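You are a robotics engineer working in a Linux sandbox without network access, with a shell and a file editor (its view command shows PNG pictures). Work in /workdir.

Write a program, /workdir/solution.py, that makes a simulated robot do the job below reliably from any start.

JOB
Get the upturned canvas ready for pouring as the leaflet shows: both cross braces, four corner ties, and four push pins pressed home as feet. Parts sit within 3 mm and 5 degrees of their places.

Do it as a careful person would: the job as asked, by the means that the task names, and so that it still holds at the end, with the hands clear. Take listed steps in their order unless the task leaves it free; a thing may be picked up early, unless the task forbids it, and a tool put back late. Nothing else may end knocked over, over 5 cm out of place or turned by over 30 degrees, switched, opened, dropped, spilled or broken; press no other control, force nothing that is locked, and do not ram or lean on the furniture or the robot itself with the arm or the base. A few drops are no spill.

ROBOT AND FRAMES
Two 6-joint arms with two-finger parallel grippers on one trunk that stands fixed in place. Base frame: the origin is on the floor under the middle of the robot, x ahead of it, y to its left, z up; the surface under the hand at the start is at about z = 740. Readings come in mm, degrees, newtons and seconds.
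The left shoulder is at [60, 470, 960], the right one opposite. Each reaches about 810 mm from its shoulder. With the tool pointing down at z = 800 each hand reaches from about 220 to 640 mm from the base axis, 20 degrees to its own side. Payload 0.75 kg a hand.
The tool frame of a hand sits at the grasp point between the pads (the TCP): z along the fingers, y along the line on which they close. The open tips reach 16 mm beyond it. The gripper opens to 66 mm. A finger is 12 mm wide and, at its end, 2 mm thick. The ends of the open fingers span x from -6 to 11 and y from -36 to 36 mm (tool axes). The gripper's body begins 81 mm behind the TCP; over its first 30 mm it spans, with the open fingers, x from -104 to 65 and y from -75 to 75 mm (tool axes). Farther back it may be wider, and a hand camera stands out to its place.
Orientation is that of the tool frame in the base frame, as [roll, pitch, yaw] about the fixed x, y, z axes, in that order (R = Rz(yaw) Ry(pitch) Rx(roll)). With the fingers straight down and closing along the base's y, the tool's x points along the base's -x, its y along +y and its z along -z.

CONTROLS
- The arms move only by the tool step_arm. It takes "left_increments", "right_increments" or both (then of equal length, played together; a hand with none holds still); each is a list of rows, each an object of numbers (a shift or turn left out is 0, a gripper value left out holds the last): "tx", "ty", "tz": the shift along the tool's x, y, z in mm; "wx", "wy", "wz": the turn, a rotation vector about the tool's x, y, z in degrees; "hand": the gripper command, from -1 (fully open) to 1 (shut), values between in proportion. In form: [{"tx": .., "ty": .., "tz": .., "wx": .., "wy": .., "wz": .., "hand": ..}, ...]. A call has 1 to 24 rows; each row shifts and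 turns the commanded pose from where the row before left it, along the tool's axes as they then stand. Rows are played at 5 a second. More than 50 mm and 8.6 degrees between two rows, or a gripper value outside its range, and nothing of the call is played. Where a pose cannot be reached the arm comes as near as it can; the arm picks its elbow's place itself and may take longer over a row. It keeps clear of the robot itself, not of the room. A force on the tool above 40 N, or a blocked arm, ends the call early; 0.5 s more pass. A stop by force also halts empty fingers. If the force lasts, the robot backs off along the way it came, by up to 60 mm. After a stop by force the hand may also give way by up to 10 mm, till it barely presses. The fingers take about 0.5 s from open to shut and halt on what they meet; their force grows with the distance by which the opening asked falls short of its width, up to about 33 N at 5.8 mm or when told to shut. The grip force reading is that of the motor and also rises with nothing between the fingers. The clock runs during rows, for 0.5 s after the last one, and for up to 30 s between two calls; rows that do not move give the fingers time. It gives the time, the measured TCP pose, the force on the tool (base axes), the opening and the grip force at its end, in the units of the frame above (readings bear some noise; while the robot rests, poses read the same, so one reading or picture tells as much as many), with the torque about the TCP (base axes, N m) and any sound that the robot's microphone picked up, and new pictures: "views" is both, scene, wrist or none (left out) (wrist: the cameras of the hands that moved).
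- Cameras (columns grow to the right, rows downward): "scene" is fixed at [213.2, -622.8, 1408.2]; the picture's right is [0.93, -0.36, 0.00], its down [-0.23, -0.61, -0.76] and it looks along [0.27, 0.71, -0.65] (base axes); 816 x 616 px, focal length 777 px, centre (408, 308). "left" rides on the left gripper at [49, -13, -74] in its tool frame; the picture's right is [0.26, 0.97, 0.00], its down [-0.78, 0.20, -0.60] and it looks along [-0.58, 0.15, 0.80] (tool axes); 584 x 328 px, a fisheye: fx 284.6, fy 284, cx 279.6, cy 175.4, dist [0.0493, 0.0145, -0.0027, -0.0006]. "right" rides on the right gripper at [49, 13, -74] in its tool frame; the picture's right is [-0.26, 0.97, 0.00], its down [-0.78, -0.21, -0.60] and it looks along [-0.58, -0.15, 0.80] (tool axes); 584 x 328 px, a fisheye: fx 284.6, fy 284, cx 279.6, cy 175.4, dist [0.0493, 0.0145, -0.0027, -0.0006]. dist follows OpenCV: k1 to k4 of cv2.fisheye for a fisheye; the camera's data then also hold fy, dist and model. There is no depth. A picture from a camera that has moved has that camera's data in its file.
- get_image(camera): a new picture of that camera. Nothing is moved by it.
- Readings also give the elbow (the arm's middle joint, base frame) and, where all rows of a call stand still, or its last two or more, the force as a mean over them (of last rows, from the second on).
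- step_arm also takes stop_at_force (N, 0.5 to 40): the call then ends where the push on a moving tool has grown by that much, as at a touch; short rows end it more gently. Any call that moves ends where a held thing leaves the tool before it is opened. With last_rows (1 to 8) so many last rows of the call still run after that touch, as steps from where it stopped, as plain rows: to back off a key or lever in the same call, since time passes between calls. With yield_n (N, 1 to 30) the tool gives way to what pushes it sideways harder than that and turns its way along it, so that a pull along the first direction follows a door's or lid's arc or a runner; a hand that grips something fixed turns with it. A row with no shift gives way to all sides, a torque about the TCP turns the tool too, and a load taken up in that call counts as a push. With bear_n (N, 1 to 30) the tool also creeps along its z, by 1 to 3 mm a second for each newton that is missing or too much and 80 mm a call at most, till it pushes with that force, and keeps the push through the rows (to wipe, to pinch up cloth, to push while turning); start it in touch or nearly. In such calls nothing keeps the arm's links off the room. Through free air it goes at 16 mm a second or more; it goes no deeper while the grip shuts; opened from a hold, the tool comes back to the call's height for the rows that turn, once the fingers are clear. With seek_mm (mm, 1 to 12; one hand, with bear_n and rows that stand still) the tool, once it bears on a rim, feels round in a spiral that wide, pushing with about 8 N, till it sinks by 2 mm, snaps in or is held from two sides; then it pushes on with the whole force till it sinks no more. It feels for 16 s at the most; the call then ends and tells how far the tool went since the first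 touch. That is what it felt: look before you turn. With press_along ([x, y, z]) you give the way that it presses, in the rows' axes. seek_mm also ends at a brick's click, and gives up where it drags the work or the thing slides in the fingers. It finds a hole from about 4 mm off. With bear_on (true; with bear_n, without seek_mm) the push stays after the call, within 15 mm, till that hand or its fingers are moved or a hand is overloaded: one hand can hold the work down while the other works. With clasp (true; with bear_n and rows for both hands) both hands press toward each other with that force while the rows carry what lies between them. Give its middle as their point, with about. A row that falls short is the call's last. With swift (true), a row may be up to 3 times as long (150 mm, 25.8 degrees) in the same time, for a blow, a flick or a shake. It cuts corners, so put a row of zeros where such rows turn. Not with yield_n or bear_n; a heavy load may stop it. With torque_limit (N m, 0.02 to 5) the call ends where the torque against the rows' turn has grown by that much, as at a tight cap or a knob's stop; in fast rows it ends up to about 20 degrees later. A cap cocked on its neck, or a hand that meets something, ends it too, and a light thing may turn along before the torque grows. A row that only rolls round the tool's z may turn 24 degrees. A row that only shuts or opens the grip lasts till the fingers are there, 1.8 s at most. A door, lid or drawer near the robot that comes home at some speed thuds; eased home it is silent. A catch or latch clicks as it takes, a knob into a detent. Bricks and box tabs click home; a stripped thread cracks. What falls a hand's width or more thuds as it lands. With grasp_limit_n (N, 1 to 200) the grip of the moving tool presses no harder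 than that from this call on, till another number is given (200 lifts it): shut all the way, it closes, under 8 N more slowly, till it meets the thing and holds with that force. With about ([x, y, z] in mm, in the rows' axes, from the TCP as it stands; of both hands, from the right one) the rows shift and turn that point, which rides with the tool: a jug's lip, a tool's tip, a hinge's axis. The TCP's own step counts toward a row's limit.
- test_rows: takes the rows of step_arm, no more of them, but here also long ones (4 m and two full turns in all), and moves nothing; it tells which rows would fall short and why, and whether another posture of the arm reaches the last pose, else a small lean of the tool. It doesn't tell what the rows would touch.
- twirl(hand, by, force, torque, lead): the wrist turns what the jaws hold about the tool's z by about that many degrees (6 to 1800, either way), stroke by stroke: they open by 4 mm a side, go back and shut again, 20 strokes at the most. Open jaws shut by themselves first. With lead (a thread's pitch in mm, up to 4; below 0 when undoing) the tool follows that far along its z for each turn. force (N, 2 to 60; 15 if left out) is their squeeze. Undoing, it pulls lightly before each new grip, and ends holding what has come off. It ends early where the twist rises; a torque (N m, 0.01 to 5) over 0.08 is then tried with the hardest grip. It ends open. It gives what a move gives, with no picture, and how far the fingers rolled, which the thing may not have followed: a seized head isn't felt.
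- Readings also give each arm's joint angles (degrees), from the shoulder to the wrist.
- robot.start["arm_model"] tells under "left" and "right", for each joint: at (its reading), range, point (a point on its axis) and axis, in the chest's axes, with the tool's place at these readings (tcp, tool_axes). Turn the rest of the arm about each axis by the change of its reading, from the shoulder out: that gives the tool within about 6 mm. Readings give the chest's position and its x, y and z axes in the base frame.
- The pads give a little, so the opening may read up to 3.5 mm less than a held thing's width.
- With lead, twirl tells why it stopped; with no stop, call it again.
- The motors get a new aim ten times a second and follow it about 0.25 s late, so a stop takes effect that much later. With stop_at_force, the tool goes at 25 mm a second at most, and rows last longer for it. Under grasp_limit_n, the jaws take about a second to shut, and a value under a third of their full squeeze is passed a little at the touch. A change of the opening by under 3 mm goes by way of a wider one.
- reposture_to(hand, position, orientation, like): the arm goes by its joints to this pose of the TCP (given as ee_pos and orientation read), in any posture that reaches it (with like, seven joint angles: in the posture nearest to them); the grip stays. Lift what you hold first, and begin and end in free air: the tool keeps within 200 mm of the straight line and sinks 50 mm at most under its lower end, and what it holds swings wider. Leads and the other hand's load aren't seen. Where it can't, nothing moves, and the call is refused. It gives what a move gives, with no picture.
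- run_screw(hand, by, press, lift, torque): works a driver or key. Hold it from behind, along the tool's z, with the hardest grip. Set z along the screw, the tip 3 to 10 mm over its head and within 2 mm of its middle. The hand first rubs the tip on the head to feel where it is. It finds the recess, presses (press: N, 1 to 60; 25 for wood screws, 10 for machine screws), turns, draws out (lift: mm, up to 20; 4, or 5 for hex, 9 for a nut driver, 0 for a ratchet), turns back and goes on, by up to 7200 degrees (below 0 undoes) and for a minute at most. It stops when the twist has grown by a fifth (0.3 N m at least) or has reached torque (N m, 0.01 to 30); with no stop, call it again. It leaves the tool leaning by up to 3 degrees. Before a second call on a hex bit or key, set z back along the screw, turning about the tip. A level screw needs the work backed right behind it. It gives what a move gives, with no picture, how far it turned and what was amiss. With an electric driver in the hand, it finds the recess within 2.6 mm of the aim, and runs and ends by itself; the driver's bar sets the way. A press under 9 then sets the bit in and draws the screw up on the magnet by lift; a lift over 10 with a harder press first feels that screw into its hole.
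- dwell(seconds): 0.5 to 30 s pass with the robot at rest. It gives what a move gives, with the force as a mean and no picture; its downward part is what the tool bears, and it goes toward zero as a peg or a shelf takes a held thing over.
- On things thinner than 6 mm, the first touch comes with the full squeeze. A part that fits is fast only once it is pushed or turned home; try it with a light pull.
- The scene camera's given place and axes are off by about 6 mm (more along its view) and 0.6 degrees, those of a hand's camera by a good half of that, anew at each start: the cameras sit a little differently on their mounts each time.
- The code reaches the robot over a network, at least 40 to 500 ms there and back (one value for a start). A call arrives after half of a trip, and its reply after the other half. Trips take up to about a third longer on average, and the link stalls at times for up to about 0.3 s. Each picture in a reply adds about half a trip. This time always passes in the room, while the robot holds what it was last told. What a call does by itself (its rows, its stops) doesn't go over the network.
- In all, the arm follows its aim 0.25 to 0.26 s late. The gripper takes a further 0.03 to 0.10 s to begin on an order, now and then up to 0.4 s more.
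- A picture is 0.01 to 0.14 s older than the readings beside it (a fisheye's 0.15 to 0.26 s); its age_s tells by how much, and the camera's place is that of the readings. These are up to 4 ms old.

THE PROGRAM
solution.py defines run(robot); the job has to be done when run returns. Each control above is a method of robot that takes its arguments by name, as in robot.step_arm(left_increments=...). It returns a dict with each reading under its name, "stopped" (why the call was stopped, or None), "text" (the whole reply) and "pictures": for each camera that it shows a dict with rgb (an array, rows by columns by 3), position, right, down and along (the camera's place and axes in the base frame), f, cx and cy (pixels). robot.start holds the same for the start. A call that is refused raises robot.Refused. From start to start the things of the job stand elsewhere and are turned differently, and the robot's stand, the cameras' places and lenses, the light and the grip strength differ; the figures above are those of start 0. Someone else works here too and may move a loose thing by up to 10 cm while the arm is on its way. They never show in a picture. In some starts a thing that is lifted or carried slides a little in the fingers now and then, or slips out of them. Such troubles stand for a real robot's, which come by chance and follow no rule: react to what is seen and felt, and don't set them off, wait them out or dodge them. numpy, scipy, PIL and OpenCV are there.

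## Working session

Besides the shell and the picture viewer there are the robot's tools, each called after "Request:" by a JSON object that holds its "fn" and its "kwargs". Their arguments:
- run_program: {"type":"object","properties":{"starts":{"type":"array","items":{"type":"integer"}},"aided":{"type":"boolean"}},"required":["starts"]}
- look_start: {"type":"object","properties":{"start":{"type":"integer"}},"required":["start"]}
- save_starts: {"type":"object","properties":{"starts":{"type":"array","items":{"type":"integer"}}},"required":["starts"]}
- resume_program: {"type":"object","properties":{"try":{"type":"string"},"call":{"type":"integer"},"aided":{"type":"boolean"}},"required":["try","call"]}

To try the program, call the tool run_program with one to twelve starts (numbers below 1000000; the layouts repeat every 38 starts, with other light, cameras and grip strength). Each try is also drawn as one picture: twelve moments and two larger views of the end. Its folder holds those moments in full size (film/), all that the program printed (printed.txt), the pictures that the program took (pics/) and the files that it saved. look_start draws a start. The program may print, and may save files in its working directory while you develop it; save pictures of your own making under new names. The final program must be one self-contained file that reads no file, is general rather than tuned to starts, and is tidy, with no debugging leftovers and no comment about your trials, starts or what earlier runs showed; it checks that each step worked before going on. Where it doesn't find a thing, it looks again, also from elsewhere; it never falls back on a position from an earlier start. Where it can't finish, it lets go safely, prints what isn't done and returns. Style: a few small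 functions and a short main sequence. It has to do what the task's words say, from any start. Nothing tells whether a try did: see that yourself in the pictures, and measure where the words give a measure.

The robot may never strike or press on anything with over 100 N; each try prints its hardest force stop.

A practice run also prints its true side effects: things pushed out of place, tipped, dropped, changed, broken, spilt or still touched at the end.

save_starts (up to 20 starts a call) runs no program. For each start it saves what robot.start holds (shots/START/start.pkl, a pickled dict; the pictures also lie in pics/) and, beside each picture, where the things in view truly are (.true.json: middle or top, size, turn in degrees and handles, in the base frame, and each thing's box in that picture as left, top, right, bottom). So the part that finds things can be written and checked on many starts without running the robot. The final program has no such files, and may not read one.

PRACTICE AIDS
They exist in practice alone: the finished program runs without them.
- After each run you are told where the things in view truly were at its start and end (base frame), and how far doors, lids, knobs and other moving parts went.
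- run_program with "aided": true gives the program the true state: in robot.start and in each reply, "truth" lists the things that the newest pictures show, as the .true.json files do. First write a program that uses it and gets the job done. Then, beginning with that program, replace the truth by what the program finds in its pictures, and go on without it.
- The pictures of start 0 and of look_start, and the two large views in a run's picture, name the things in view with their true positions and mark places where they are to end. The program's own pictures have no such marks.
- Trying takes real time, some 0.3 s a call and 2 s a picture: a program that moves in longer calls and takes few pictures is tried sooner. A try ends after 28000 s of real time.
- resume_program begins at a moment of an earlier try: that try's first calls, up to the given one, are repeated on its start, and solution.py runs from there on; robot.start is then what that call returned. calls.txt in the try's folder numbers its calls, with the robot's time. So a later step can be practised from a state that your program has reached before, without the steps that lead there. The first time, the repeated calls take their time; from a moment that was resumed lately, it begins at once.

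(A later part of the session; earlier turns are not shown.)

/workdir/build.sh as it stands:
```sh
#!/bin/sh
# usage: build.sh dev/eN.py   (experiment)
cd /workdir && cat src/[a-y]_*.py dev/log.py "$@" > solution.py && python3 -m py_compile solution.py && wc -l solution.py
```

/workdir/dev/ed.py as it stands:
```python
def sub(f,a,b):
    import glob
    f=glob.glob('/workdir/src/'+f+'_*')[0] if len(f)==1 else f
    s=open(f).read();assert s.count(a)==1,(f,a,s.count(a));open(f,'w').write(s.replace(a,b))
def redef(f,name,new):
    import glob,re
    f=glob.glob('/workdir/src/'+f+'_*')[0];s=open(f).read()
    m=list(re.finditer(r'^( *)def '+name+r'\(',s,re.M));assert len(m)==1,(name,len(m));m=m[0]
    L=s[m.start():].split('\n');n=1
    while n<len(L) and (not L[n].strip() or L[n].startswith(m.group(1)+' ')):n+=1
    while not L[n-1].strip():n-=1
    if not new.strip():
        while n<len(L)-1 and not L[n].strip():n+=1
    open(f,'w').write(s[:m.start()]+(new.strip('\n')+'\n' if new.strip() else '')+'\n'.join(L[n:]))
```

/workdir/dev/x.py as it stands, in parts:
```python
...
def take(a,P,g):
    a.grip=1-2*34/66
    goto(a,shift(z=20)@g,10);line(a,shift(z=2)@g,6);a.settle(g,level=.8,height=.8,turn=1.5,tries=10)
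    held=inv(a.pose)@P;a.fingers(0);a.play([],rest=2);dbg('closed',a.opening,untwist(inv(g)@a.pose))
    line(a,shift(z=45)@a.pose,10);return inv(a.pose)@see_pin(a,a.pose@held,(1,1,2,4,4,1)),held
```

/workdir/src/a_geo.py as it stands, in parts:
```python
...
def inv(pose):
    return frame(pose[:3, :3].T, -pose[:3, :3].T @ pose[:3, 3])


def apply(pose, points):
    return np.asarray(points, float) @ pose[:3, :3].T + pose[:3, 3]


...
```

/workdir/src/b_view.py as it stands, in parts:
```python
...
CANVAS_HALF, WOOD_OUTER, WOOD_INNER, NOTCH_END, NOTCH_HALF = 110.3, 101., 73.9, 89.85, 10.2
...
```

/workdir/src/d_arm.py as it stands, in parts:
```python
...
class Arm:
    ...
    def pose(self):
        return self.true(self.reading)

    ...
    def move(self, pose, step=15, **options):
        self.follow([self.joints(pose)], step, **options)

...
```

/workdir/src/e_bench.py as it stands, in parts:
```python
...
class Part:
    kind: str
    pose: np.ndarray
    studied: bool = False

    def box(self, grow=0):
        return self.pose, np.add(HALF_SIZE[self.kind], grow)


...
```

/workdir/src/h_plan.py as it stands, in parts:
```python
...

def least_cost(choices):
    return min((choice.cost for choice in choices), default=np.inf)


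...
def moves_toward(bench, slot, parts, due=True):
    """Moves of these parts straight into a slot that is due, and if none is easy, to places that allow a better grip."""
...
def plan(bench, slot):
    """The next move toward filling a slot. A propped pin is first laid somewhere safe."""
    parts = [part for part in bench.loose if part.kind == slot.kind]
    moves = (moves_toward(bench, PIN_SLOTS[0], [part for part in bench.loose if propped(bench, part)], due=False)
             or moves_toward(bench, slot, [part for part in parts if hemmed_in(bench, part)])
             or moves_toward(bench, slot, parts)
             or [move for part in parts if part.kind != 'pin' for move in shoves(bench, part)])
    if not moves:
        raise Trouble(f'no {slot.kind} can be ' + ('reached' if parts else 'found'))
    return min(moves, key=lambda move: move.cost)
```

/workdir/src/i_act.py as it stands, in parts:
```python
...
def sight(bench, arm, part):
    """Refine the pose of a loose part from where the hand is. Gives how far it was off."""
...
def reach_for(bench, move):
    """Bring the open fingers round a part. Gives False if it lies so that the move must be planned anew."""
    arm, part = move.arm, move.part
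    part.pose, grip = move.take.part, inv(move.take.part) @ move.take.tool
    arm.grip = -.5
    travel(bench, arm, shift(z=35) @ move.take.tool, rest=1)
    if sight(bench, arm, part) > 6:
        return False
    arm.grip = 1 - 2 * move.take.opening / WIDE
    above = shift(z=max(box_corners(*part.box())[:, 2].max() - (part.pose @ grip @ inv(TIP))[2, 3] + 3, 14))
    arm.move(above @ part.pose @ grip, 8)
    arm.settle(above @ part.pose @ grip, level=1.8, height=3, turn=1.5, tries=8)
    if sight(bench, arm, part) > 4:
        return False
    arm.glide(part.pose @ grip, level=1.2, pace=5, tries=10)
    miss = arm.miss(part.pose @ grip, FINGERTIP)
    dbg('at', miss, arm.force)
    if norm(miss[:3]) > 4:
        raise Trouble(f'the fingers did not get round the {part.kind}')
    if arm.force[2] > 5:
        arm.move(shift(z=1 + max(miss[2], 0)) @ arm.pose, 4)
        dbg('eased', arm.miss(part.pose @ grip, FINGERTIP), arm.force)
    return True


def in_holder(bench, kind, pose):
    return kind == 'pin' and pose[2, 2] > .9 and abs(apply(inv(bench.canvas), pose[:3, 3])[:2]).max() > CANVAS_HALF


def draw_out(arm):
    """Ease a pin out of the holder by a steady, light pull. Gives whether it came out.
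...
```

```bash
cd /workdir/dev && cat > _p.py <<'E'
from ed import *
sub('i','''def in_holder(bench, kind, pose):
    return kind == 'pin' and pose[2, 2] > .9 and abs(apply(inv(bench.canvas), pose[:3, 3])[:2]).max() > CANVAS_HALF


''','')
sub('h','''def least_cost(''','''def in_holder(bench, kind, pose):
    return kind == 'pin' and pose[2, 2] > .9 and abs(apply(inv(bench.canvas), pose[:3, 3])[:2]).max() > CANVAS_HALF


def least_cost(''')
sub('h','''    """The next move toward filling a slot. A propped pin is first laid somewhere safe."""''','''    """The next move toward filling a slot.

    A propped pin is first laid somewhere safe. Pins in the holder come last, as drawing them may rock the board.
    """''')
sub('h','''             or moves_toward(bench, slot, parts)
''','''             or moves_toward(bench, slot, [part for part in parts if not in_holder(bench, part.kind, part.pose)])
             or moves_toward(bench, slot, [part for part in parts if in_holder(bench, part.kind, part.pose)])
''')
sub('e','''    studied: bool = False
''','''    studied: bool = False
    approaches: int = 0
''')
sub('i','''    part.pose, grip = move.take.part, inv(move.take.part) @ move.take.tool
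    arm.grip = -.5
''','''    part.pose, grip, leeway = move.take.part, inv(move.take.part) @ move.take.tool, max(0, part.approaches - 2)
    arm.grip, part.approaches = -.5, part.approaches + 1
''')
sub('i','if sight(bench, arm, part) > 6:','if sight(bench, arm, part) > 6 + 2 * leeway:')
sub('i','''    if sight(bench, arm, part) > 4:
        return False
''','''    if sight(bench, arm, part) > 4 + leeway:
        return False
    part.approaches = 0
''')
E
python3 _p.py; rm _p.py; cat t6.py
```

```text
from sv import *
import lib,time
b=rest('017_start22','cal',None)
b.failed_holds=[];b.unchecked=None
for a in b.arms:a.errors*=0
for s in map(int,sys.argv[1:]):
    T=tlay.things(s);g=lambda n:[t for t in T if n in t['name']];rs=np.random.RandomState(s)
    B=g('board')[0];C=g('canvas')[0];L=g('leaflet')
    b.board=flat(*B['centre'][:2],743,0);b.canvas=flat(*C['centre'][:2],764,(C['yaw']+45)%90-45)
    L=L[0]['centre'] if L else np.add(B['centre'],[258,0,0]);b.leaflet=frame(rot('y',-61),[L[0]-99,L[1],740])@shift(152)
    b.fitted=[];b.loose=[Part('lower brace' if t['tilt']<90 else 'upper brace',flat(*t['centre'],t['yaw'])) for t in g('brace')]+[Part('tie',flat(*t['centre'],t['yaw'])@shift(z=.5)) for t in g('tie')]
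    b.loose+=[Part('pin',pin_pose(t['centre'],t['yaw']+rs.choice([-90,90]),t['tilt'])) for t in g('pin')]
    for p in b.loose:
        if p.kind=='pin' and abs(p.pose[2,2])>.5:p.pose=p.pose@shift(z=4.5)
    o=f'{s}: ';t0=time.time()
    for slot in SLOTS:
        for k in range(3):
            try:m=plan(b,slot)
            except Trouble:o+=f'FAIL{[p.pose[:3,3].round().tolist() for p in b.loose if p.kind==slot.kind]} ';break
            o+=f"{m.arm.name[0]}{angle(m.take.tool[:3,2],-UP):.0f}/{angle(m.put.tool[:3,2],-UP):.0f}:{m.cost:.0f}"+(' ' if m.final else f"@{m.put.part[2,3]-700:.0f}{"!" if slot.kind=="pin" and not fenced(b,m.put.part) else ""}>")
            if m.final:b.loose.remove(m.part);break
            m.part.pose=m.put.part
        b.fitted.append(slot)
    print(o,f'{time.time()-t0:.0f}s',flush=True)
```

```bash
cd /workdir/dev && nproc; (seq 0 37 | OMP_NUM_THREADS=1 timeout 570 xargs -P $(nproc) -n 2 python3 t6.py > ../tmp/t6.txt 2>&1); sort -n ../tmp/t6.txt | cut -d' ' -f1,8- | cut -c1-150
```

```text
2
0: l15/30:11@54>l40/50:2 l1/0:9@72>r40/50:1 l26/25:7@54>l40/50:1 l29/30:12@54>l45/45:3  34s
1: l41/50:2 r29/15:9@54!>r40/50:0 l41/50:1 l1/0:6@54>l40/50:1  32s
2: l41/50:2 l1/0:5@54>r40/50:0 l41/50:6 l16/30:8@54>r40/50:2  23s
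3: l35/45:20 l13/12:5@54>r40/50:0 l13/12:7@54>l40/50:1 l14/15:8@54>r40/50:2  37s
4: l41/50:5 l14/15:10@72>r40/50:1 l5/12:8@54>l40/50:1 l20/20:3  21s
5: l1/0:6@54>l40/50:2 l14/15:10@72>r40/50:1 l43/50:8 l45/45:12@54>l45/45:3  37s
6: l30/20:14@54!>l40/50:2 l1/0:8@72!>r40/50:0 l1/0:7@54>l40/50:1 l45/0:15@54>l45/45:3  38s
7: l41/50:7 l1/0:8@54>r40/50:3 l41/50:6 FAIL[[623.0, 216.0, 750.0]]  46s
8: l41/50:2 l1/0:9@72>r40/50:1 l1/0:8@54>l40/50:1 l30/20:17@54!>l45/45:3  27s
9: l41/50:2 r1/0:6@54>r40/50:0 l46/45:7 l29/30:10@54>l45/45:3  23s
10: l41/50:2 r18/0:7@54>r40/50:1 l1/0:6@54>l40/50:1 l14/15:14@54>l45/45:3  39s
11: l1/0:7@54>l40/50:2 l1/0:16@72>r40/50:1 l44/45:12@54>l40/50:1 l20/20:3  32s
12: l1/0:8@54>l40/50:2 l1/0:13@54>r40/50:0 l41/50:2 l35/35:4  24s
13: l23/50:9 l1/0:5@54>r40/50:0 l41/50:1 l1/0:15@54>r40/50:2  31s
14: l14/15:7@54>l40/50:2 l13/12:10@72>r40/50:1 l13/12:7@54>l40/50:1 l26/45:12  41s
15: l41/50:2 l14/15:9@54>l45/45:4 l14/15:8@54>l40/50:1 FAIL[]  23s
16: l15/0:14@54>l40/50:2 l32/45:6 l1/0:5@54>l40/50:1 l20/20:2  20s
17: l14/15:8@54>l40/50:2 l13/12:15@54!>r40/50:2 l30/0:13@54>l40/50:0 l50/50:1  27s
18: l20/20:20@54!>l40/50:2 l1/0:5@54>r40/50:0 l41/50:1 r1/0:12@54>r40/50:0  43s
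19: l41/50:2 l41/40:7@54!>r40/50:0 l41/50:5 l50/50:1  12s
20: l14/15:7@54>l40/50:2 l26/25:11@54!>r40/50:2 l29/30:9@54>l40/50:0 l30/0:15@54>l40/50:1  35s
21: l41/50:6 l29/30:11@54!>r40/50:3 l30/50:4 l50/50:1  14s
22: l14/15:7@54>l40/50:2 l1/20:13@54!>r40/50:0 l1/0:6@54>l40/50:1 l15/20:15@54!>r40/50:1  28s
23: l46/45:5 l14/15:8@54!>r40/50:1 l30/0:13@54>l40/50:0 l50/50:4  15s
24: l41/50:2 l13/12:12@54>r40/50:3 l41/50:8 l30/0:13@54>l40/50:0  23s
25: l39/0:44@54>l41/50:2 l0/0:8@54!>r40/50:2 l41/50:0 r43/50:10  34s
26: l1/0:6@54>l40/50:2 r41/50:7 l1/0:6@54>l40/50:0 l50/50:1  23s
27: l41/50:3 l14/15:8@54>r40/50:1 l43/50:7 l26/25:12@54!>r40/50:1  25s
28: l41/50:2 r1/0:5@54>r40/50:0 l15/50:5 l13/12:10@54>l45/45:3  21s
29: l30/20:14@54!>l40/50:2 l1/0:5@54>r40/50:0 l41/50:3 l1/0:7@54>r40/50:2  24s
30: l26/15:7@54>l40/50:2 l1/0:6@54!>r40/50:0 l41/50:1 l31/30:14@54!>r40/50:0  23s
31: l30/20:18@54!>l45/45:4 l30/0:16@72>r40/50:1 l1/20:16@54!>l40/50:1 l20/20:3  28s
32: l41/50:6 l45/15:14@72>r40/50:1 l30/20:13@54!>l40/50:1 l20/20:3  24s
33: l27/20:7 l13/12:12@72>r40/50:1 l45/15:9@54>l40/50:1 l20/20:3  25s
34: l13/50:8 l41/40:7@54!>r40/50:1 l41/50:5 l1/0:7@54>l45/45:3  28s
35: l14/15:8@54>l40/50:2 l1/0:5@54>r40/50:0 l30/50:4 l1/0:6@54>r40/50:0  30s
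36: l41/50:4 r14/15:5@54>r40/50:0 l42/50:9 l50/50:4  19s
37: l40/50:2 l29/30:11@54!>r40/50:3 l30/45:10@54!>l40/50:0 l50/50:1  14s
```

```bash
cd /workdir && ./build.sh && mkdir -p old/src_053 && cp src/* old/src_053/
```

```text
1854 solution.py
```

Request:
{"fn": "run_program", "kwargs": {"starts": [149,150,151,152,153,154,155,156,157,158,159,160]}}

```text
start 149: the program ran to its end; ended at 1686 s after 914 calls; force stops 0; side effects: none; picture: runs/053_start149/film.png
truly, at the start (base frame, mm): upturned canvas middle [415.0, -48.0, 759.0], turned 2.0 degrees; cross brace middle [385.0, 98.0, 751.0], turned -180.0 degrees; cross brace middle [385.0, 146.0, 751.0], turned -180.0 degrees; corner tie middle [261.0, -185.0, 750.0], turned 96.0 degrees; corner tie middle [325.0, -248.0, 750.0], turned 88.0 degrees; corner tie middle [383.0, -264.0, 750.0], turned -58.0 degrees; corner tie middle [501.0, -234.0, 750.0], turned -102.0 degrees; red push pin middle [243.0, 151.0, 751.0], turned -62.0 degrees; red push pin middle [482.0, 246.0, 749.0], turned 175.0 degrees; red push pin middle [530.0, 203.0, 749.0], turned -92.0 degrees; red push pin middle [504.0, 96.0, 755.0], turned -85.0 degrees; prep board middle [385.0, -48.0, 748.0], turned -90.0 degrees; yellow t-shirt middle [362.0, 330.0, 763.0], its own corners (two of the hem, then the upper outer ends) [[271.0, 339.0, 742.0], [320.0, 261.0, 755.0], [387.0, 229.0, 751.0], [360.0, 437.0, 741.0]], the middle of its top edge [453.0, 266.0, 754.0], 24% lying open; leaflet middle [647.0, -75.0, 873.0], turned -89.0 degrees
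truly, at the end (base frame, mm): upturned canvas middle [417.0, -48.0, 759.0], turned 2.0 degrees; cross brace middle [417.0, -49.0, 760.0], turned 92.0 degrees; cross brace middle [417.0, -49.0, 760.0], turned 2.0 degrees; corner tie middle [353.0, -117.0, 769.0], turned -43.0 degrees; corner tie middle [348.0, 15.0, 769.0], turned -133.0 degrees; corner tie middle [480.0, 20.0, 769.0], turned 137.0 degrees; corner tie middle [485.0, -111.0, 769.0], turned -133.0 degrees; red push pin middle [321.0, 40.0, 775.0], turned 76.0 degrees; red push pin middle [328.0, -144.0, 775.0], turned 20.0 degrees; purple t-shirt middle [349.0, -447.0, 761.0], its own corners (two of the hem, then the upper outer ends) [[306.0, -455.0, 745.0], [292.0, -428.0, 742.0], [335.0, -492.0, 741.0], [292.0, -374.0, 741.0]], the middle of its top edge [388.0, -458.0, 746.0], 27% lying open; teal paint jar middle [300.0, -650.0, 772.0], turned -100.0 degrees; yellow t-shirt middle [362.0, 330.0, 763.0], its own corners (two of the hem, then the upper outer ends) [[271.0, 339.0, 742.0], [320.0, 261.0, 755.0], [387.0, 229.0, 751.0], [360.0, 437.0, 741.0]], the middle of its top edge [453.0, 266.0, 754.0], 24% lying open; pink paint jar middle [375.0, -715.0, 772.0], turned -87.0 degrees; gold paint jar middle [285.0, -735.0, 772.0], turned -83.0 degrees; shipping label middle [520.0, -670.0, 815.0], turned -90.0 degrees; label feeder middle [546.0, -670.0, 777.0], turned -90.0 degrees
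Both braces, four ties and four pins are in place.

start 150: the program ran to its end; ended at 1186 s after 609 calls; force stops 0; side effects: none; picture: runs/053_start150/film.png
truly, at the start (base frame, mm): upturned canvas middle [435.0, -48.0, 759.0], turned -90.0 degrees; cross brace middle [490.0, 94.0, 751.0], turned 1.0 degrees; cross brace middle [435.0, 146.0, 751.0], turned -180.0 degrees; corner tie middle [357.0, -246.0, 750.0], turned -87.0 degrees; corner tie middle [409.0, -246.0, 750.0], turned -92.0 degrees; corner tie middle [461.0, -246.0, 750.0], turned -89.0 degrees; corner tie middle [513.0, -246.0, 750.0], turned -94.0 degrees; red push pin middle [387.0, 107.0, 755.0], turned -41.0 degrees; red push pin middle [259.0, -121.0, 749.0], turned -143.0 degrees; red push pin middle [594.0, 186.0, 749.0], turned 155.0 degrees; red push pin middle [524.0, 187.0, 767.0], turned 68.0 degrees; prep board middle [435.0, -48.0, 748.0], turned -90.0 degrees; purple t-shirt middle [399.0, -447.0, 761.0], its own corners (two of the hem, then the upper outer ends) [[356.0, -455.0, 745.0], [342.0, -428.0, 742.0], [385.0, -492.0, 741.0], [342.0, -374.0, 741.0]], the middle of its top edge [438.0, -458.0, 746.0], 27% lying open; leaflet middle [693.0, -48.0, 873.0], turned -90.0 degrees; folded teal t-shirt middle [650.0, -429.0, 770.0], turned -89.0 degrees; folded teal t-shirt middle [656.0, -424.0, 750.0], turned -91.0 degrees
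truly, at the end (base frame, mm): upturned canvas middle [438.0, -48.0, 759.0], turned -91.0 degrees; cross brace middle [439.0, -48.0, 760.0], turned -91.0 degrees; cross brace middle [439.0, -48.0, 760.0], turned 179.0 degrees; corner tie middle [505.0, 18.0, 769.0], turned -45.0 degrees; corner tie middle [374.0, 19.0, 769.0], turned 44.0 degrees; corner tie middle [503.0, -115.0, 769.0], turned 44.0 degrees; corner tie middle [372.0, -113.0, 769.0], turned -46.0 degrees; red push pin middle [529.0, -141.0, 775.0], turned 14.0 degrees; red push pin middle [345.0, -138.0, 775.0], turned -8.0 degrees; purple t-shirt middle [399.0, -447.0, 761.0], its own corners (two of the hem, then the upper outer ends) [[356.0, -455.0, 745.0], [342.0, -428.0, 742.0], [385.0, -492.0, 741.0], [342.0, -374.0, 741.0]], the middle of its top edge [438.0, -458.0, 746.0], 27% lying open; teal paint jar middle [350.0, -650.0, 772.0], turned -100.0 degrees; gold paint jar middle [335.0, -735.0, 772.0], turned -83.0 degrees; yellow t-shirt middle [412.0, 330.0, 763.0], its own corners (two of the hem, then the upper outer ends) [[321.0, 339.0, 742.0], [370.0, 261.0, 755.0], [437.0, 229.0, 751.0], [410.0, 437.0, 741.0]], the middle of its top edge [503.0, 266.0, 754.0], 24% lying open; pink paint jar middle [425.0, -715.0, 772.0], turned -87.0 degrees; shipping label middle [570.0, -670.0, 815.0], turned -90.0 degrees; label feeder middle [596.0, -670.0, 777.0], turned -90.0 degrees
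Both braces, four ties and four pins are in place.

start 151: the program ran to its end; ended at 1299 s after 714 calls; force stops 0; side effects: none; picture: runs/053_start151/film.png
truly, at the start (base frame, mm): upturned canvas middle [485.0, -48.0, 759.0], turned -90.0 degrees; cross brace middle [485.0, 98.0, 751.0], turned -180.0 degrees; cross brace middle [485.0, 146.0, 751.0], turned -180.0 degrees; corner tie middle [384.0, -232.0, 750.0], turned -121.0 degrees; corner tie middle [459.0, -246.0, 750.0], turned -92.0 degrees; corner tie middle [511.0, -246.0, 750.0], turned -89.0 degrees; corner tie middle [563.0, -246.0, 750.0], turned -94.0 degrees; red push pin middle [358.0, 43.0, 759.0], turned -4.0 degrees; red push pin middle [459.0, 196.0, 767.0], turned 90.0 degrees; red push pin middle [659.0, 222.0, 749.0], turned 80.0 degrees; red push pin middle [622.0, 182.0, 753.0], turned -89.0 degrees; yellow t-shirt middle [462.0, 330.0, 763.0], its own corners (two of the hem, then the upper outer ends) [[371.0, 339.0, 742.0], [420.0, 261.0, 755.0], [487.0, 229.0, 751.0], [460.0, 437.0, 741.0]], the middle of its top edge [553.0, 266.0, 754.0], 24% lying open; prep board middle [485.0, -48.0, 748.0], turned -90.0 degrees; purple t-shirt middle [449.0, -447.0, 761.0], its own corners (two of the hem, then the upper outer ends) [[406.0, -455.0, 745.0], [392.0, -428.0, 742.0], [435.0, -492.0, 741.0], [392.0, -374.0, 741.0]], the middle of its top edge [488.0, -458.0, 746.0], 27% lying open
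truly, at the end (base frame, mm): upturned canvas middle [486.0, -45.0, 759.0], turned -91.0 degrees; cross brace middle [486.0, -45.0, 760.0], turned 89.0 degrees; cross brace middle [486.0, -45.0, 760.0], turned 179.0 degrees; corner tie middle [421.0, 22.0, 769.0], turned 44.0 degrees; corner tie middle [553.0, 20.0, 769.0], turned 134.0 degrees; corner tie middle [551.0, -112.0, 769.0], turned 44.0 degrees; corner tie middle [419.0, -110.0, 769.0], turned 134.0 degrees; red push pin middle [579.0, 46.0, 775.0], turned -83.0 degrees; red push pin middle [393.0, -136.0, 775.0], turned 41.0 degrees; red push pin middle [577.0, -138.0, 775.0], turned 63.0 degrees; red push pin middle [395.0, 48.0, 775.0], turned -85.0 degrees; teal paint jar middle [400.0, -650.0, 772.0], turned -100.0 degrees; purple t-shirt middle [449.0, -447.0, 761.0], its own corners (two of the hem, then the upper outer ends) [[406.0, -455.0, 745.0], [392.0, -428.0, 742.0], [435.0, -492.0, 741.0], [392.0, -374.0, 741.0]], the middle of its top edge [488.0, -458.0, 746.0], 27% lying open; gold paint jar middle [385.0, -735.0, 772.0], turned -83.0 degrees; yellow t-shirt middle [462.0, 330.0, 763.0], its own corners (two of the hem, then the upper outer ends) [[371.0, 339.0, 742.0], [420.0, 261.0, 755.0], [487.0, 229.0, 751.0], [460.0, 437.0, 741.0]], the middle of its top edge [553.0, 266.0, 754.0], 24% lying open; pink paint jar middle [475.0, -715.0, 772.0], turned -87.0 degrees
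Both braces, four ties and four pins are in place.

start 152: the program ran to its end; ended at 1191 s after 679 calls; force stops 0; side effects: none; picture: runs/053_start152/film.png
truly, at the start (base frame, mm): upturned canvas middle [412.0, -4.0, 759.0], turned -1.0 degrees; cross brace middle [435.0, 148.0, 751.0], turned -180.0 degrees; cross brace middle [435.0, 196.0, 751.0], turned -180.0 degrees; corner tie middle [317.0, -197.0, 750.0], turned -119.0 degrees; corner tie middle [534.0, -215.0, 750.0], turned -145.0 degrees; corner tie middle [461.0, -196.0, 750.0], turned -89.0 degrees; corner tie middle [551.0, -103.0, 750.0], turned 94.0 degrees; red push pin middle [659.0, 285.0, 749.0], turned -118.0 degrees; red push pin middle [574.0, 168.0, 753.0], turned -57.0 degrees; red push pin middle [272.0, 210.0, 749.0], turned 110.0 degrees; red push pin middle [605.0, 241.0, 749.0], turned 88.0 degrees; prep board middle [435.0, 2.0, 748.0], turned -90.0 degrees; yellow t-shirt middle [412.0, 380.0, 763.0], its own corners (two of the hem, then the upper outer ends) [[321.0, 389.0, 742.0], [370.0, 311.0, 755.0], [437.0, 279.0, 751.0], [410.0, 487.0, 741.0]], the middle of its top edge [503.0, 316.0, 754.0], 24% lying open; leaflet middle [693.0, 2.0, 873.0], turned -90.0 degrees; purple t-shirt middle [399.0, -397.0, 761.0], its own corners (two of the hem, then the upper outer ends) [[356.0, -405.0, 745.0], [342.0, -378.0, 742.0], [385.0, -442.0, 741.0], [342.0, -324.0, 741.0]], the middle of its top edge [438.0, -408.0, 746.0], 27% lying open
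truly, at the end (base frame, mm): upturned canvas middle [412.0, -6.0, 759.0], turned 0.0 degrees; cross brace middle [412.0, -6.0, 760.0], turned 89.0 degrees; cross brace middle [412.0, -6.0, 760.0], turned 179.0 degrees; corner tie middle [345.0, -71.0, 769.0], turned -46.0 degrees; corner tie middle [477.0, -73.0, 769.0], turned -135.0 degrees; corner tie middle [346.0, 61.0, 769.0], turned -135.0 degrees; corner tie middle [478.0, 59.0, 769.0], turned 134.0 degrees; red push pin middle [319.0, -97.0, 775.0], turned -143.0 degrees; red push pin middle [504.0, 85.0, 775.0], turned 68.0 degrees; red push pin middle [503.0, -99.0, 775.0], turned 62.0 degrees; red push pin middle [320.0, 87.0, 775.0], turned 32.0 degrees; teal paint jar middle [350.0, -600.0, 772.0], turned -100.0 degrees; gold paint jar middle [335.0, -685.0, 772.0], turned -83.0 degrees; purple t-shirt middle [399.0, -397.0, 761.0], its own corners (two of the hem, then the upper outer ends) [[356.0, -405.0, 745.0], [342.0, -378.0, 742.0], [385.0, -442.0, 741.0], [342.0, -324.0, 741.0]], the middle of its top edge [438.0, -408.0, 746.0], 27% lying open; yellow t-shirt middle [412.0, 380.0, 763.0], its own corners (two of the hem, then the upper outer ends) [[321.0, 389.0, 742.0], [370.0, 311.0, 755.0], [437.0, 279.0, 751.0], [410.0, 487.0, 741.0]], the middle of its top edge [503.0, 316.0, 754.0], 24% lying open; pink paint jar middle [425.0, -665.0, 772.0], turned -87.0 degrees
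Both braces, four ties and four pins are in place.

start 153: the program ran to its end; ended at 1196 s after 661 calls; force stops 0; side effects: none; picture: runs/053_start153/film.png
truly, at the start (base frame, mm): upturned canvas middle [485.0, -48.0, 759.0], turned -90.0 degrees; cross brace middle [485.0, 98.0, 751.0], turned -180.0 degrees; cross brace middle [485.0, 146.0, 751.0], turned -180.0 degrees; corner tie middle [407.0, -246.0, 750.0], turned -87.0 degrees; corner tie middle [450.0, -221.0, 750.0], turned 81.0 degrees; corner tie middle [511.0, -246.0, 750.0], turned -89.0 degrees; corner tie middle [346.0, -225.0, 749.0], turned -81.0 degrees; red push pin middle [347.0, 42.0, 752.0], turned -57.0 degrees; red push pin middle [323.0, 97.0, 749.0], turned 31.0 degrees; red push pin middle [374.0, 112.0, 755.0], turned -173.0 degrees; red push pin middle [362.0, 160.0, 755.0], turned -176.0 degrees; yellow t-shirt middle [462.0, 330.0, 763.0], its own corners (two of the hem, then the upper outer ends) [[371.0, 339.0, 742.0], [420.0, 261.0, 755.0], [487.0, 229.0, 751.0], [460.0, 437.0, 741.0]], the middle of its top edge [553.0, 266.0, 754.0], 24% lying open; prep board middle [485.0, -48.0, 748.0], turned -90.0 degrees; purple t-shirt middle [449.0, -447.0, 761.0], its own corners (two of the hem, then the upper outer ends) [[406.0, -455.0, 745.0], [392.0, -428.0, 742.0], [435.0, -492.0, 741.0], [392.0, -374.0, 741.0]], the middle of its top edge [488.0, -458.0, 746.0], 27% lying open
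truly, at the end (base frame, mm): upturned canvas middle [488.0, -47.0, 759.0], turned -90.0 degrees; cross brace middle [488.0, -47.0, 760.0], turned 90.0 degrees; cross brace middle [488.0, -47.0, 760.0], turned 180.0 degrees; corner tie middle [554.0, -113.0, 769.0], turned 45.0 degrees; corner tie middle [555.0, 18.0, 769.0], turned 135.0 degrees; corner tie middle [422.0, 19.0, 769.0], turned 45.0 degrees; corner tie middle [422.0, -113.0, 769.0], turned -45.0 degrees; red push pin middle [396.0, -139.0, 775.0], turned -42.0 degrees; red push pin middle [397.0, 45.0, 775.0], turned -14.0 degrees; red push pin middle [580.0, -140.0, 775.0], turned 71.0 degrees; red push pin middle [581.0, 44.0, 775.0], turned -102.0 degrees; teal paint jar middle [400.0, -650.0, 772.0], turned -100.0 degrees; purple t-shirt middle [449.0, -447.0, 761.0], its own corners (two of the hem, then the upper outer ends) [[406.0, -455.0, 745.0], [392.0, -428.0, 742.0], [435.0, -492.0, 741.0], [392.0, -374.0, 741.0]], the middle of its top edge [488.0, -458.0, 746.0], 27% lying open; gold paint jar middle [385.0, -735.0, 772.0], turned -83.0 degrees; yellow t-shirt middle [462.0, 330.0, 763.0], its own corners (two of the hem, then the upper outer ends) [[371.0, 339.0, 742.0], [420.0, 261.0, 755.0], [487.0, 229.0, 751.0], [460.0, 437.0, 741.0]], the middle of its top edge [553.0, 266.0, 754.0], 24% lying open; pink paint jar middle [475.0, -715.0, 772.0], turned -87.0 degrees
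Both braces, four ties and four pins are in place.

start 154: the program ran to its end; ended at 931 s after 599 calls; force stops 0; side effects: none; picture: runs/053_start154/film.png
truly, at the start (base frame, mm): upturned canvas middle [385.0, -48.0, 759.0], turned -90.0 degrees; cross brace middle [385.0, 98.0, 751.0], turned -180.0 degrees; cross brace middle [385.0, 146.0, 751.0], turned -180.0 degrees; corner tie middle [272.0, -226.0, 750.0], turned 50.0 degrees; corner tie middle [359.0, -246.0, 750.0], turned -92.0 degrees; corner tie middle [411.0, -246.0, 750.0], turned -89.0 degrees; corner tie middle [463.0, -246.0, 750.0], turned -94.0 degrees; red push pin middle [237.0, 168.0, 749.0], turned 57.0 degrees; red push pin middle [236.0, 105.0, 749.0], turned 93.0 degrees; red push pin middle [531.0, 178.0, 753.0], turned -84.0 degrees; red push pin middle [483.0, 323.0, 749.0], turned -20.0 degrees; prep board middle [385.0, -48.0, 748.0], turned -90.0 degrees; purple t-shirt middle [349.0, -447.0, 761.0], its own corners (two of the hem, then the upper outer ends) [[306.0, -455.0, 745.0], [292.0, -428.0, 742.0], [335.0, -492.0, 741.0], [292.0, -374.0, 741.0]], the middle of its top edge [388.0, -458.0, 746.0], 27% lying open; leaflet middle [643.0, -48.0, 873.0], turned -90.0 degrees; yellow t-shirt middle [362.0, 330.0, 763.0], its own corners (two of the hem, then the upper outer ends) [[271.0, 339.0, 742.0], [320.0, 261.0, 755.0], [387.0, 229.0, 751.0], [360.0, 437.0, 741.0]], the middle of its top edge [453.0, 266.0, 754.0], 24% lying open; folded teal t-shirt middle [600.0, -429.0, 770.0], turned -89.0 degrees
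truly, at the end (base frame, mm): upturned canvas middle [385.0, -49.0, 759.0], turned -90.0 degrees; cross brace middle [384.0, -49.0, 760.0], turned -90.0 degrees; cross brace middle [384.0, -49.0, 760.0], turned 0.0 degrees; corner tie middle [318.0, 17.0, 769.0], turned -135.0 degrees; corner tie middle [319.0, -115.0, 769.0], turned -45.0 degrees; corner tie middle [451.0, -115.0, 769.0], turned -135.0 degrees; corner tie middle [450.0, 17.0, 769.0], turned -45.0 degrees; red push pin middle [292.0, 43.0, 775.0], turned -178.0 degrees; red push pin middle [477.0, -141.0, 775.0], turned 57.0 degrees; red push pin middle [292.0, -141.0, 775.0], turned 147.0 degrees; red push pin middle [476.0, 43.0, 775.0], turned -59.0 degrees; purple t-shirt middle [349.0, -447.0, 761.0], its own corners (two of the hem, then the upper outer ends) [[306.0, -455.0, 745.0], [292.0, -428.0, 742.0], [335.0, -492.0, 741.0], [292.0, -374.0, 741.0]], the middle of its top edge [388.0, -458.0, 746.0], 27% lying open; teal paint jar middle [300.0, -650.0, 772.0], turned -100.0 degrees; yellow t-shirt middle [362.0, 330.0, 763.0], its own corners (two of the hem, then the upper outer ends) [[271.0, 339.0, 742.0], [320.0, 261.0, 755.0], [387.0, 229.0, 751.0], [360.0, 437.0, 741.0]], the middle of its top edge [453.0, 266.0, 754.0], 24% lying open; pink paint jar middle [375.0, -715.0, 772.0], turned -87.0 degrees; gold paint jar middle [285.0, -735.0, 772.0], turned -83.0 degrees
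Both braces, four ties and four pins are in place.

start 155: the program ran to its end; ended at 1593 s after 899 calls; force stops 0; side effects: none; picture: runs/053_start155/film.png
truly, at the start (base frame, mm): upturned canvas middle [385.0, -48.0, 759.0], turned -90.0 degrees; cross brace middle [385.0, 98.0, 751.0], turned -180.0 degrees; cross brace middle [385.0, 146.0, 751.0], turned -180.0 degrees; corner tie middle [280.0, -223.0, 750.0], turned 79.0 degrees; corner tie middle [340.0, -267.0, 750.0], turned 110.0 degrees; corner tie middle [411.0, -246.0, 750.0], turned -89.0 degrees; corner tie middle [463.0, -246.0, 750.0], turned -94.0 degrees; red push pin middle [221.0, -40.0, 749.0], turned 122.0 degrees; red push pin middle [603.0, 259.0, 749.0], turned -52.0 degrees; red push pin middle [517.0, -15.0, 758.0], turned 125.0 degrees; red push pin middle [542.0, 197.0, 749.0], turned -119.0 degrees; prep board middle [385.0, -48.0, 748.0], turned -90.0 degrees; yellow t-shirt middle [362.0, 330.0, 763.0], its own corners (two of the hem, then the upper outer ends) [[271.0, 339.0, 742.0], [320.0, 261.0, 755.0], [387.0, 229.0, 751.0], [360.0, 437.0, 741.0]], the middle of its top edge [453.0, 266.0, 754.0], 24% lying open; leaflet middle [650.0, -61.0, 873.0], turned -90.0 degrees; purple t-shirt middle [349.0, -447.0, 761.0], its own corners (two of the hem, then the upper outer ends) [[306.0, -455.0, 745.0], [292.0, -428.0, 742.0], [335.0, -492.0, 741.0], [292.0, -374.0, 741.0]], the middle of its top edge [388.0, -458.0, 746.0], 27% lying open
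truly, at the end (base frame, mm): upturned canvas middle [385.0, -48.0, 759.0], turned -90.0 degrees; cross brace middle [385.0, -48.0, 760.0], turned -90.0 degrees; cross brace middle [385.0, -48.0, 760.0], turned 0.0 degrees; corner tie middle [319.0, -114.0, 769.0], turned -45.0 degrees; corner tie middle [451.0, -114.0, 769.0], turned 45.0 degrees; corner tie middle [451.0, 17.0, 769.0], turned 135.0 degrees; corner tie middle [319.0, 18.0, 769.0], turned 45.0 degrees; red push pin middle [292.0, -140.0, 775.0], turned 101.0 degrees; red push pin middle [477.0, 43.0, 775.0], turned 61.0 degrees; red push pin middle [293.0, 44.0, 775.0], turned -176.0 degrees; purple t-shirt middle [349.0, -447.0, 761.0], its own corners (two of the hem, then the upper outer ends) [[306.0, -455.0, 745.0], [292.0, -428.0, 742.0], [335.0, -492.0, 741.0], [292.0, -374.0, 741.0]], the middle of its top edge [388.0, -458.0, 746.0], 27% lying open; teal paint jar middle [300.0, -650.0, 772.0], turned -100.0 degrees; yellow t-shirt middle [362.0, 330.0, 763.0], its own corners (two of the hem, then the upper outer ends) [[271.0, 339.0, 742.0], [320.0, 261.0, 755.0], [387.0, 229.0, 751.0], [360.0, 437.0, 741.0]], the middle of its top edge [453.0, 266.0, 754.0], 24% lying open; pink paint jar middle [375.0, -715.0, 772.0], turned -87.0 degrees; gold paint jar middle [285.0, -735.0, 772.0], turned -83.0 degrees; shipping label middle [520.0, -670.0, 815.0], turned -90.0 degrees
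Both braces, four ties and four pins are in place.

start 156: the program ran to its end; ended at 1072 s after 636 calls; force stops 0; side effects: none; picture: runs/053_start156/film.png
truly, at the start (base frame, mm): upturned canvas middle [435.0, 2.0, 759.0], turned -90.0 degrees; cross brace middle [435.0, 148.0, 751.0], turned 180.0 degrees; cross brace middle [435.0, 196.0, 751.0], turned 180.0 degrees; corner tie middle [328.0, -233.0, 750.0], turned 152.0 degrees; corner tie middle [354.0, -139.0, 750.0], turned 8.0 degrees; corner tie middle [461.0, -196.0, 750.0], turned -89.0 degrees; corner tie middle [513.0, -196.0, 750.0], turned -94.0 degrees; red push pin middle [357.0, 246.0, 767.0], turned 90.0 degrees; red push pin middle [632.0, 360.0, 749.0], turned 20.0 degrees; red push pin middle [301.0, 213.0, 752.0], turned -104.0 degrees; red push pin middle [533.0, 355.0, 749.0], turned 99.0 degrees; yellow t-shirt middle [412.0, 380.0, 763.0], its own corners (two of the hem, then the upper outer ends) [[321.0, 389.0, 742.0], [370.0, 311.0, 755.0], [437.0, 279.0, 751.0], [410.0, 487.0, 741.0]], the middle of its top edge [503.0, 316.0, 754.0], 24% lying open; prep board middle [435.0, 2.0, 748.0], turned -90.0 degrees; leaflet middle [684.0, 11.0, 873.0], turned -89.0 degrees
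truly, at the end (base frame, mm): upturned canvas middle [434.0, 1.0, 759.0], turned -91.0 degrees; cross brace middle [434.0, 1.0, 760.0], turned 89.0 degrees; cross brace middle [435.0, 1.0, 760.0], turned -1.0 degrees; corner tie middle [369.0, 68.0, 769.0], turned -136.0 degrees; corner tie middle [367.0, -65.0, 769.0], turned 134.0 degrees; corner tie middle [501.0, 66.0, 769.0], turned 134.0 degrees; corner tie middle [499.0, -66.0, 769.0], turned -135.0 degrees; red push pin middle [342.0, -89.0, 775.0], turned -171.0 degrees; red push pin middle [527.0, 92.0, 775.0], turned -117.0 degrees; red push pin middle [343.0, 94.0, 775.0], turned -56.0 degrees; red push pin middle [525.0, -92.0, 775.0], turned 64.0 degrees; teal paint jar middle [350.0, -600.0, 772.0], turned -100.0 degrees; gold paint jar middle [335.0, -685.0, 772.0], turned -83.0 degrees; purple t-shirt middle [399.0, -397.0, 761.0], its own corners (two of the hem, then the upper outer ends) [[356.0, -405.0, 745.0], [342.0, -378.0, 742.0], [385.0, -442.0, 741.0], [342.0, -324.0, 741.0]], the middle of its top edge [438.0, -408.0, 746.0], 27% lying open; yellow t-shirt middle [412.0, 380.0, 763.0], its own corners (two of the hem, then the upper outer ends) [[321.0, 389.0, 742.0], [370.0, 311.0, 755.0], [437.0, 279.0, 751.0], [410.0, 487.0, 741.0]], the middle of its top edge [503.0, 316.0, 754.0], 24% lying open; pink paint jar middle [425.0, -665.0, 772.0], turned -87.0 degrees
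truly, parts that move: brown carton left bottom flap turns from 90 (shut) to 0 (open) degrees: 0 at the start, 0 to 0 on the way, 0 at the end; brown carton left wall turns from 90 (shut) to 0 (open) degrees: 2 at the start, 2 to 2 on the way, 2 at the end
Both braces, four ties and four pins are in place.

start 157: the program ran to its end; ended at 1253 s after 658 calls; force stops 0; side effects: none; picture: runs/053_start157/film.png
truly, at the start (base frame, mm): upturned canvas middle [435.0, 2.0, 759.0], turned -90.0 degrees; cross brace middle [435.0, 148.0, 751.0], turned -180.0 degrees; cross brace middle [435.0, 196.0, 751.0], turned -180.0 degrees; corner tie middle [357.0, -196.0, 750.0], turned -87.0 degrees; corner tie middle [409.0, -196.0, 750.0], turned -92.0 degrees; corner tie middle [461.0, -196.0, 750.0], turned -89.0 degrees; corner tie middle [512.0, -233.0, 750.0], turned 89.0 degrees; red push pin middle [271.0, -30.0, 749.0], turned 115.0 degrees; red push pin middle [634.0, 291.0, 749.0], turned -51.0 degrees; red push pin middle [586.0, 235.0, 759.0], turned 122.0 degrees; red push pin middle [548.0, 202.0, 755.0], turned -128.0 degrees; yellow t-shirt middle [412.0, 380.0, 763.0], its own corners (two of the hem, then the upper outer ends) [[321.0, 389.0, 742.0], [370.0, 311.0, 755.0], [437.0, 279.0, 751.0], [410.0, 487.0, 741.0]], the middle of its top edge [503.0, 316.0, 754.0], 24% lying open; prep board middle [435.0, 2.0, 748.0], turned -90.0 degrees; purple t-shirt middle [399.0, -397.0, 761.0], its own corners (two of the hem, then the upper outer ends) [[356.0, -405.0, 745.0], [342.0, -378.0, 742.0], [385.0, -442.0, 741.0], [342.0, -324.0, 741.0]], the middle of its top edge [438.0, -408.0, 746.0], 27% lying open; leaflet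 middle [693.0, 2.0, 873.0], turned -90.0 degrees
truly, at the end (base frame, mm): upturned canvas middle [435.0, 3.0, 759.0], turned -90.0 degrees; cross brace middle [435.0, 3.0, 760.0], turned 90.0 degrees; cross brace middle [435.0, 3.0, 760.0], turned 180.0 degrees; corner tie middle [369.0, -62.0, 769.0], turned -45.0 degrees; corner tie middle [501.0, 69.0, 769.0], turned -45.0 degrees; corner tie middle [369.0, 69.0, 769.0], turned 45.0 degrees; corner tie middle [501.0, -63.0, 769.0], turned -135.0 degrees; red push pin middle [526.0, -89.0, 775.0], turned 63.0 degrees; red push pin middle [342.0, -88.0, 775.0], turned -166.0 degrees; red push pin middle [343.0, 96.0, 775.0], turned -35.0 degrees; red push pin middle [527.0, 95.0, 775.0], turned -98.0 degrees; teal paint jar middle [350.0, -600.0, 772.0], turned -100.0 degrees; yellow t-shirt middle [412.0, 380.0, 763.0], its own corners (two of the hem, then the upper outer ends) [[321.0, 389.0, 742.0], [370.0, 311.0, 755.0], [437.0, 279.0, 751.0], [410.0, 487.0, 741.0]], the middle of its top edge [503.0, 316.0, 754.0], 24% lying open; purple t-shirt middle [399.0, -397.0, 761.0], its own corners (two of the hem, then the upper outer ends) [[356.0, -405.0, 745.0], [342.0, -378.0, 742.0], [385.0, -442.0, 741.0], [342.0, -324.0, 741.0]], the middle of its top edge [438.0, -408.0, 746.0], 27% lying open; gold paint jar middle [335.0, -685.0, 772.0], turned -83.0 degrees; pink paint jar middle [425.0, -665.0, 772.0], turned -87.0 degrees
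Both braces, four ties and four pins are in place.

start 158: the program ran to its end; ended at 1699 s after 856 calls; force stops 0; side effects: none; picture: runs/053_start158/film.png
truly, at the start (base frame, mm): upturned canvas middle [408.0, 0.0, 759.0], turned 88.0 degrees; cross brace middle [435.0, 148.0, 751.0], turned -180.0 degrees; cross brace middle [435.0, 196.0, 751.0], turned -180.0 degrees; corner tie middle [303.0, -196.0, 750.0], turned -113.0 degrees; corner tie middle [409.0, -196.0, 750.0], turned -92.0 degrees; corner tie middle [461.0, -196.0, 750.0], turned -89.0 degrees; corner tie middle [513.0, -196.0, 750.0], turned -94.0 degrees; red push pin middle [674.0, 277.0, 749.0], turned -56.0 degrees; red push pin middle [581.0, 79.0, 749.0], turned 170.0 degrees; red push pin middle [560.0, 291.0, 749.0], turned -117.0 degrees; red push pin middle [588.0, 329.0, 749.0], turned -109.0 degrees; prep board middle [435.0, 2.0, 748.0], turned -90.0 degrees
truly, at the end (base frame, mm): upturned canvas middle [408.0, 1.0, 759.0], turned 88.0 degrees; cross brace middle [408.0, 1.0, 760.0], turned 88.0 degrees; cross brace middle [408.0, 1.0, 760.0], turned -2.0 degrees; corner tie middle [340.0, -63.0, 769.0], turned -47.0 degrees; corner tie middle [476.0, 65.0, 769.0], turned -47.0 degrees; corner tie middle [344.0, 70.0, 769.0], turned -137.0 degrees; corner tie middle [472.0, -67.0, 769.0], turned -137.0 degrees; red push pin middle [313.0, -88.0, 775.0], turned -79.0 degrees; red push pin middle [503.0, 90.0, 775.0], turned -48.0 degrees; red push pin middle [319.0, 96.0, 775.0], turned 38.0 degrees; red push pin middle [497.0, -94.0, 775.0], turned 133.0 degrees; teal paint jar middle [350.0, -600.0, 772.0], turned -100.0 degrees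; purple t-shirt middle [400.0, -397.0, 761.0], its own corners (two of the hem, then the upper outer ends) [[357.0, -405.0, 745.0], [342.0, -378.0, 742.0], [386.0, -442.0, 741.0], [342.0, -323.0, 741.0]], the middle of its top edge [438.0, -408.0, 746.0], 27% lying open; gold paint jar middle [335.0, -685.0, 772.0], turned -83.0 degrees; yellow t-shirt middle [411.0, 380.0, 763.0], its own corners (two of the hem, then the upper outer ends) [[321.0, 389.0, 742.0], [370.0, 311.0, 755.0], [437.0, 279.0, 751.0], [410.0, 487.0, 741.0]], the middle of its top edge [503.0, 316.0, 754.0], 24% lying open; pink paint jar middle [425.0, -665.0, 772.0], turned -87.0 degrees
Both braces, four ties and four pins are in place.

start 159: the program ran to its end; ended at 1221 s after 649 calls; force stops 0; side effects: none; picture: runs/053_start159/film.png
truly, at the start (base frame, mm): upturned canvas middle [435.0, 2.0, 759.0], turned -90.0 degrees; cross brace middle [435.0, 148.0, 751.0], turned -180.0 degrees; cross brace middle [435.0, 196.0, 751.0], turned -180.0 degrees; corner tie middle [357.0, -196.0, 750.0], turned -87.0 degrees; corner tie middle [409.0, -196.0, 750.0], turned -92.0 degrees; corner tie middle [495.0, -177.0, 750.0], turned 82.0 degrees; corner tie middle [297.0, -181.0, 750.0], turned -82.0 degrees; red push pin middle [274.0, 132.0, 749.0], turned 143.0 degrees; red push pin middle [559.0, 330.0, 749.0], turned 3.0 degrees; red push pin middle [623.0, 216.0, 750.0], turned 169.0 degrees; red push pin middle [580.0, 184.0, 749.0], turned -98.0 degrees; prep board middle [435.0, 2.0, 748.0], turned -90.0 degrees; yellow t-shirt middle [412.0, 380.0, 763.0], its own corners (two of the hem, then the upper outer ends) [[321.0, 389.0, 742.0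], [370.0, 311.0, 755.0], [437.0, 279.0, 751.0], [410.0, 487.0, 741.0]], the middle of its top edge [503.0, 316.0, 754.0], 24% lying open; leaflet middle [696.0, -13.0, 873.0], turned -91.0 degrees; purple t-shirt middle [399.0, -397.0, 761.0], its own corners (two of the hem, then the upper outer ends) [[356.0, -405.0, 745.0], [342.0, -378.0, 742.0], [385.0, -442.0, 741.0], [342.0, -324.0, 741.0]], the middle of its top edge [438.0, -408.0, 746.0], 27% lying open
truly, at the end (base frame, mm): upturned canvas middle [434.0, 2.0, 759.0], turned -90.0 degrees; cross brace middle [434.0, 2.0, 760.0], turned 90.0 degrees; cross brace middle [434.0, 2.0, 760.0], turned 180.0 degrees; corner tie middle [369.0, 68.0, 769.0], turned 45.0 degrees; corner tie middle [500.0, -64.0, 769.0], turned -135.0 degrees; corner tie middle [500.0, 67.0, 769.0], turned -45.0 degrees; corner tie middle [368.0, -64.0, 769.0], turned 135.0 degrees; red push pin middle [526.0, -90.0, 775.0], turned 83.0 degrees; red push pin middle [526.0, 94.0, 776.0], turned -135.0 degrees; red push pin middle [342.0, -90.0, 775.0], turned 161.0 degrees; red push pin middle [342.0, 94.0, 775.0], turned 35.0 degrees; teal paint jar middle [350.0, -600.0, 772.0], turned -100.0 degrees; purple t-shirt middle [399.0, -397.0, 761.0], its own corners (two of the hem, then the upper outer ends) [[356.0, -405.0, 745.0], [342.0, -378.0, 742.0], [385.0, -442.0, 741.0], [342.0, -324.0, 741.0]], the middle of its top edge [438.0, -408.0, 746.0], 27% lying open; gold paint jar middle [335.0, -685.0, 772.0], turned -83.0 degrees; yellow t-shirt middle [412.0, 380.0, 763.0], its own corners (two of the hem, then the upper outer ends) [[321.0, 389.0, 742.0], [370.0, 311.0, 755.0], [437.0, 279.0, 751.0], [410.0, 487.0, 741.0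]], the middle of its top edge [503.0, 316.0, 754.0], 24% lying open; pink paint jar middle [425.0, -665.0, 772.0], turned -87.0 degrees
Both braces, four ties and four pins are in place.

start 160: the program ran to its end; ended at 1131 s after 732 calls; force stops 0; side effects: none; picture: runs/053_start160/film.png
truly, at the start (base frame, mm): upturned canvas middle [435.0, 2.0, 759.0], turned -90.0 degrees; cross brace middle [435.0, 148.0, 751.0], turned 180.0 degrees; cross brace middle [435.0, 196.0, 751.0], turned 180.0 degrees; corner tie middle [357.0, -196.0, 750.0], turned -87.0 degrees; corner tie middle [403.0, -178.0, 750.0], turned 83.0 degrees; corner tie middle [509.0, -187.0, 750.0], turned -69.0 degrees; corner tie middle [303.0, -213.0, 750.0], turned -107.0 degrees; red push pin middle [559.0, 192.0, 755.0], turned 163.0 degrees; red push pin middle [529.0, 297.0, 749.0], turned -176.0 degrees; red push pin middle [313.0, 172.0, 755.0], turned -86.0 degrees; red push pin middle [669.0, 277.0, 749.0], turned -20.0 degrees; prep board middle [435.0, 2.0, 748.0], turned -90.0 degrees; purple t-shirt middle [399.0, -397.0, 761.0], its own corners (two of the hem, then the upper outer ends) [[356.0, -405.0, 745.0], [342.0, -378.0, 742.0], [385.0, -442.0, 741.0], [342.0, -324.0, 741.0]], the middle of its top edge [438.0, -408.0, 746.0], 27% lying open; leaflet middle [693.0, 2.0, 873.0], turned -90.0 degrees; folded teal t-shirt middle [650.0, -379.0, 770.0], turned -89.0 degrees; yellow t-shirt middle [412.0, 380.0, 763.0], its own corners (two of the hem, then the upper outer ends) [[321.0, 389.0, 742.0], [370.0, 311.0, 755.0], [437.0, 279.0, 751.0], [410.0, 487.0, 741.0]], the middle of its top edge [503.0, 316.0, 754.0], 24% lying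 open
truly, at the end (base frame, mm): upturned canvas middle [472.0, 3.0, 759.0], turned -91.0 degrees; cross brace middle [472.0, 3.0, 760.0], turned 88.0 degrees; cross brace middle [472.0, 3.0, 760.0], turned -1.0 degrees; corner tie middle [408.0, 71.0, 769.0], turned 44.0 degrees; corner tie middle [536.0, -64.0, 769.0], turned -137.0 degrees; corner tie middle [539.0, 67.0, 769.0], turned -46.0 degrees; corner tie middle [404.0, -61.0, 769.0], turned -46.0 degrees; red push pin middle [382.0, 98.0, 775.0], turned -139.0 degrees; red push pin middle [562.0, -91.0, 775.0], turned 106.0 degrees; red push pin middle [566.0, 93.0, 775.0], turned 130.0 degrees; red push pin middle [378.0, -87.0, 775.0], turned -15.0 degrees; teal paint jar middle [350.0, -600.0, 772.0], turned -100.0 degrees; purple t-shirt middle [399.0, -397.0, 761.0], its own corners (two of the hem, then the upper outer ends) [[356.0, -405.0, 745.0], [342.0, -378.0, 742.0], [385.0, -442.0, 741.0], [342.0, -324.0, 741.0]], the middle of its top edge [438.0, -408.0, 746.0], 27% lying open; gold paint jar middle [335.0, -685.0, 772.0], turned -83.0 degrees; yellow t-shirt middle [412.0, 380.0, 763.0], its own corners (two of the hem, then the upper outer ends) [[321.0, 389.0, 742.0], [370.0, 311.0, 755.0], [437.0, 279.0, 751.0], [410.0, 487.0, 741.0]], the middle of its top edge [503.0, 316.0, 754.0], 24% lying open; pink paint jar middle [425.0, -665.0, 772.0], turned -87.0 degrees
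Both braces, four ties and four pins are in place.
```

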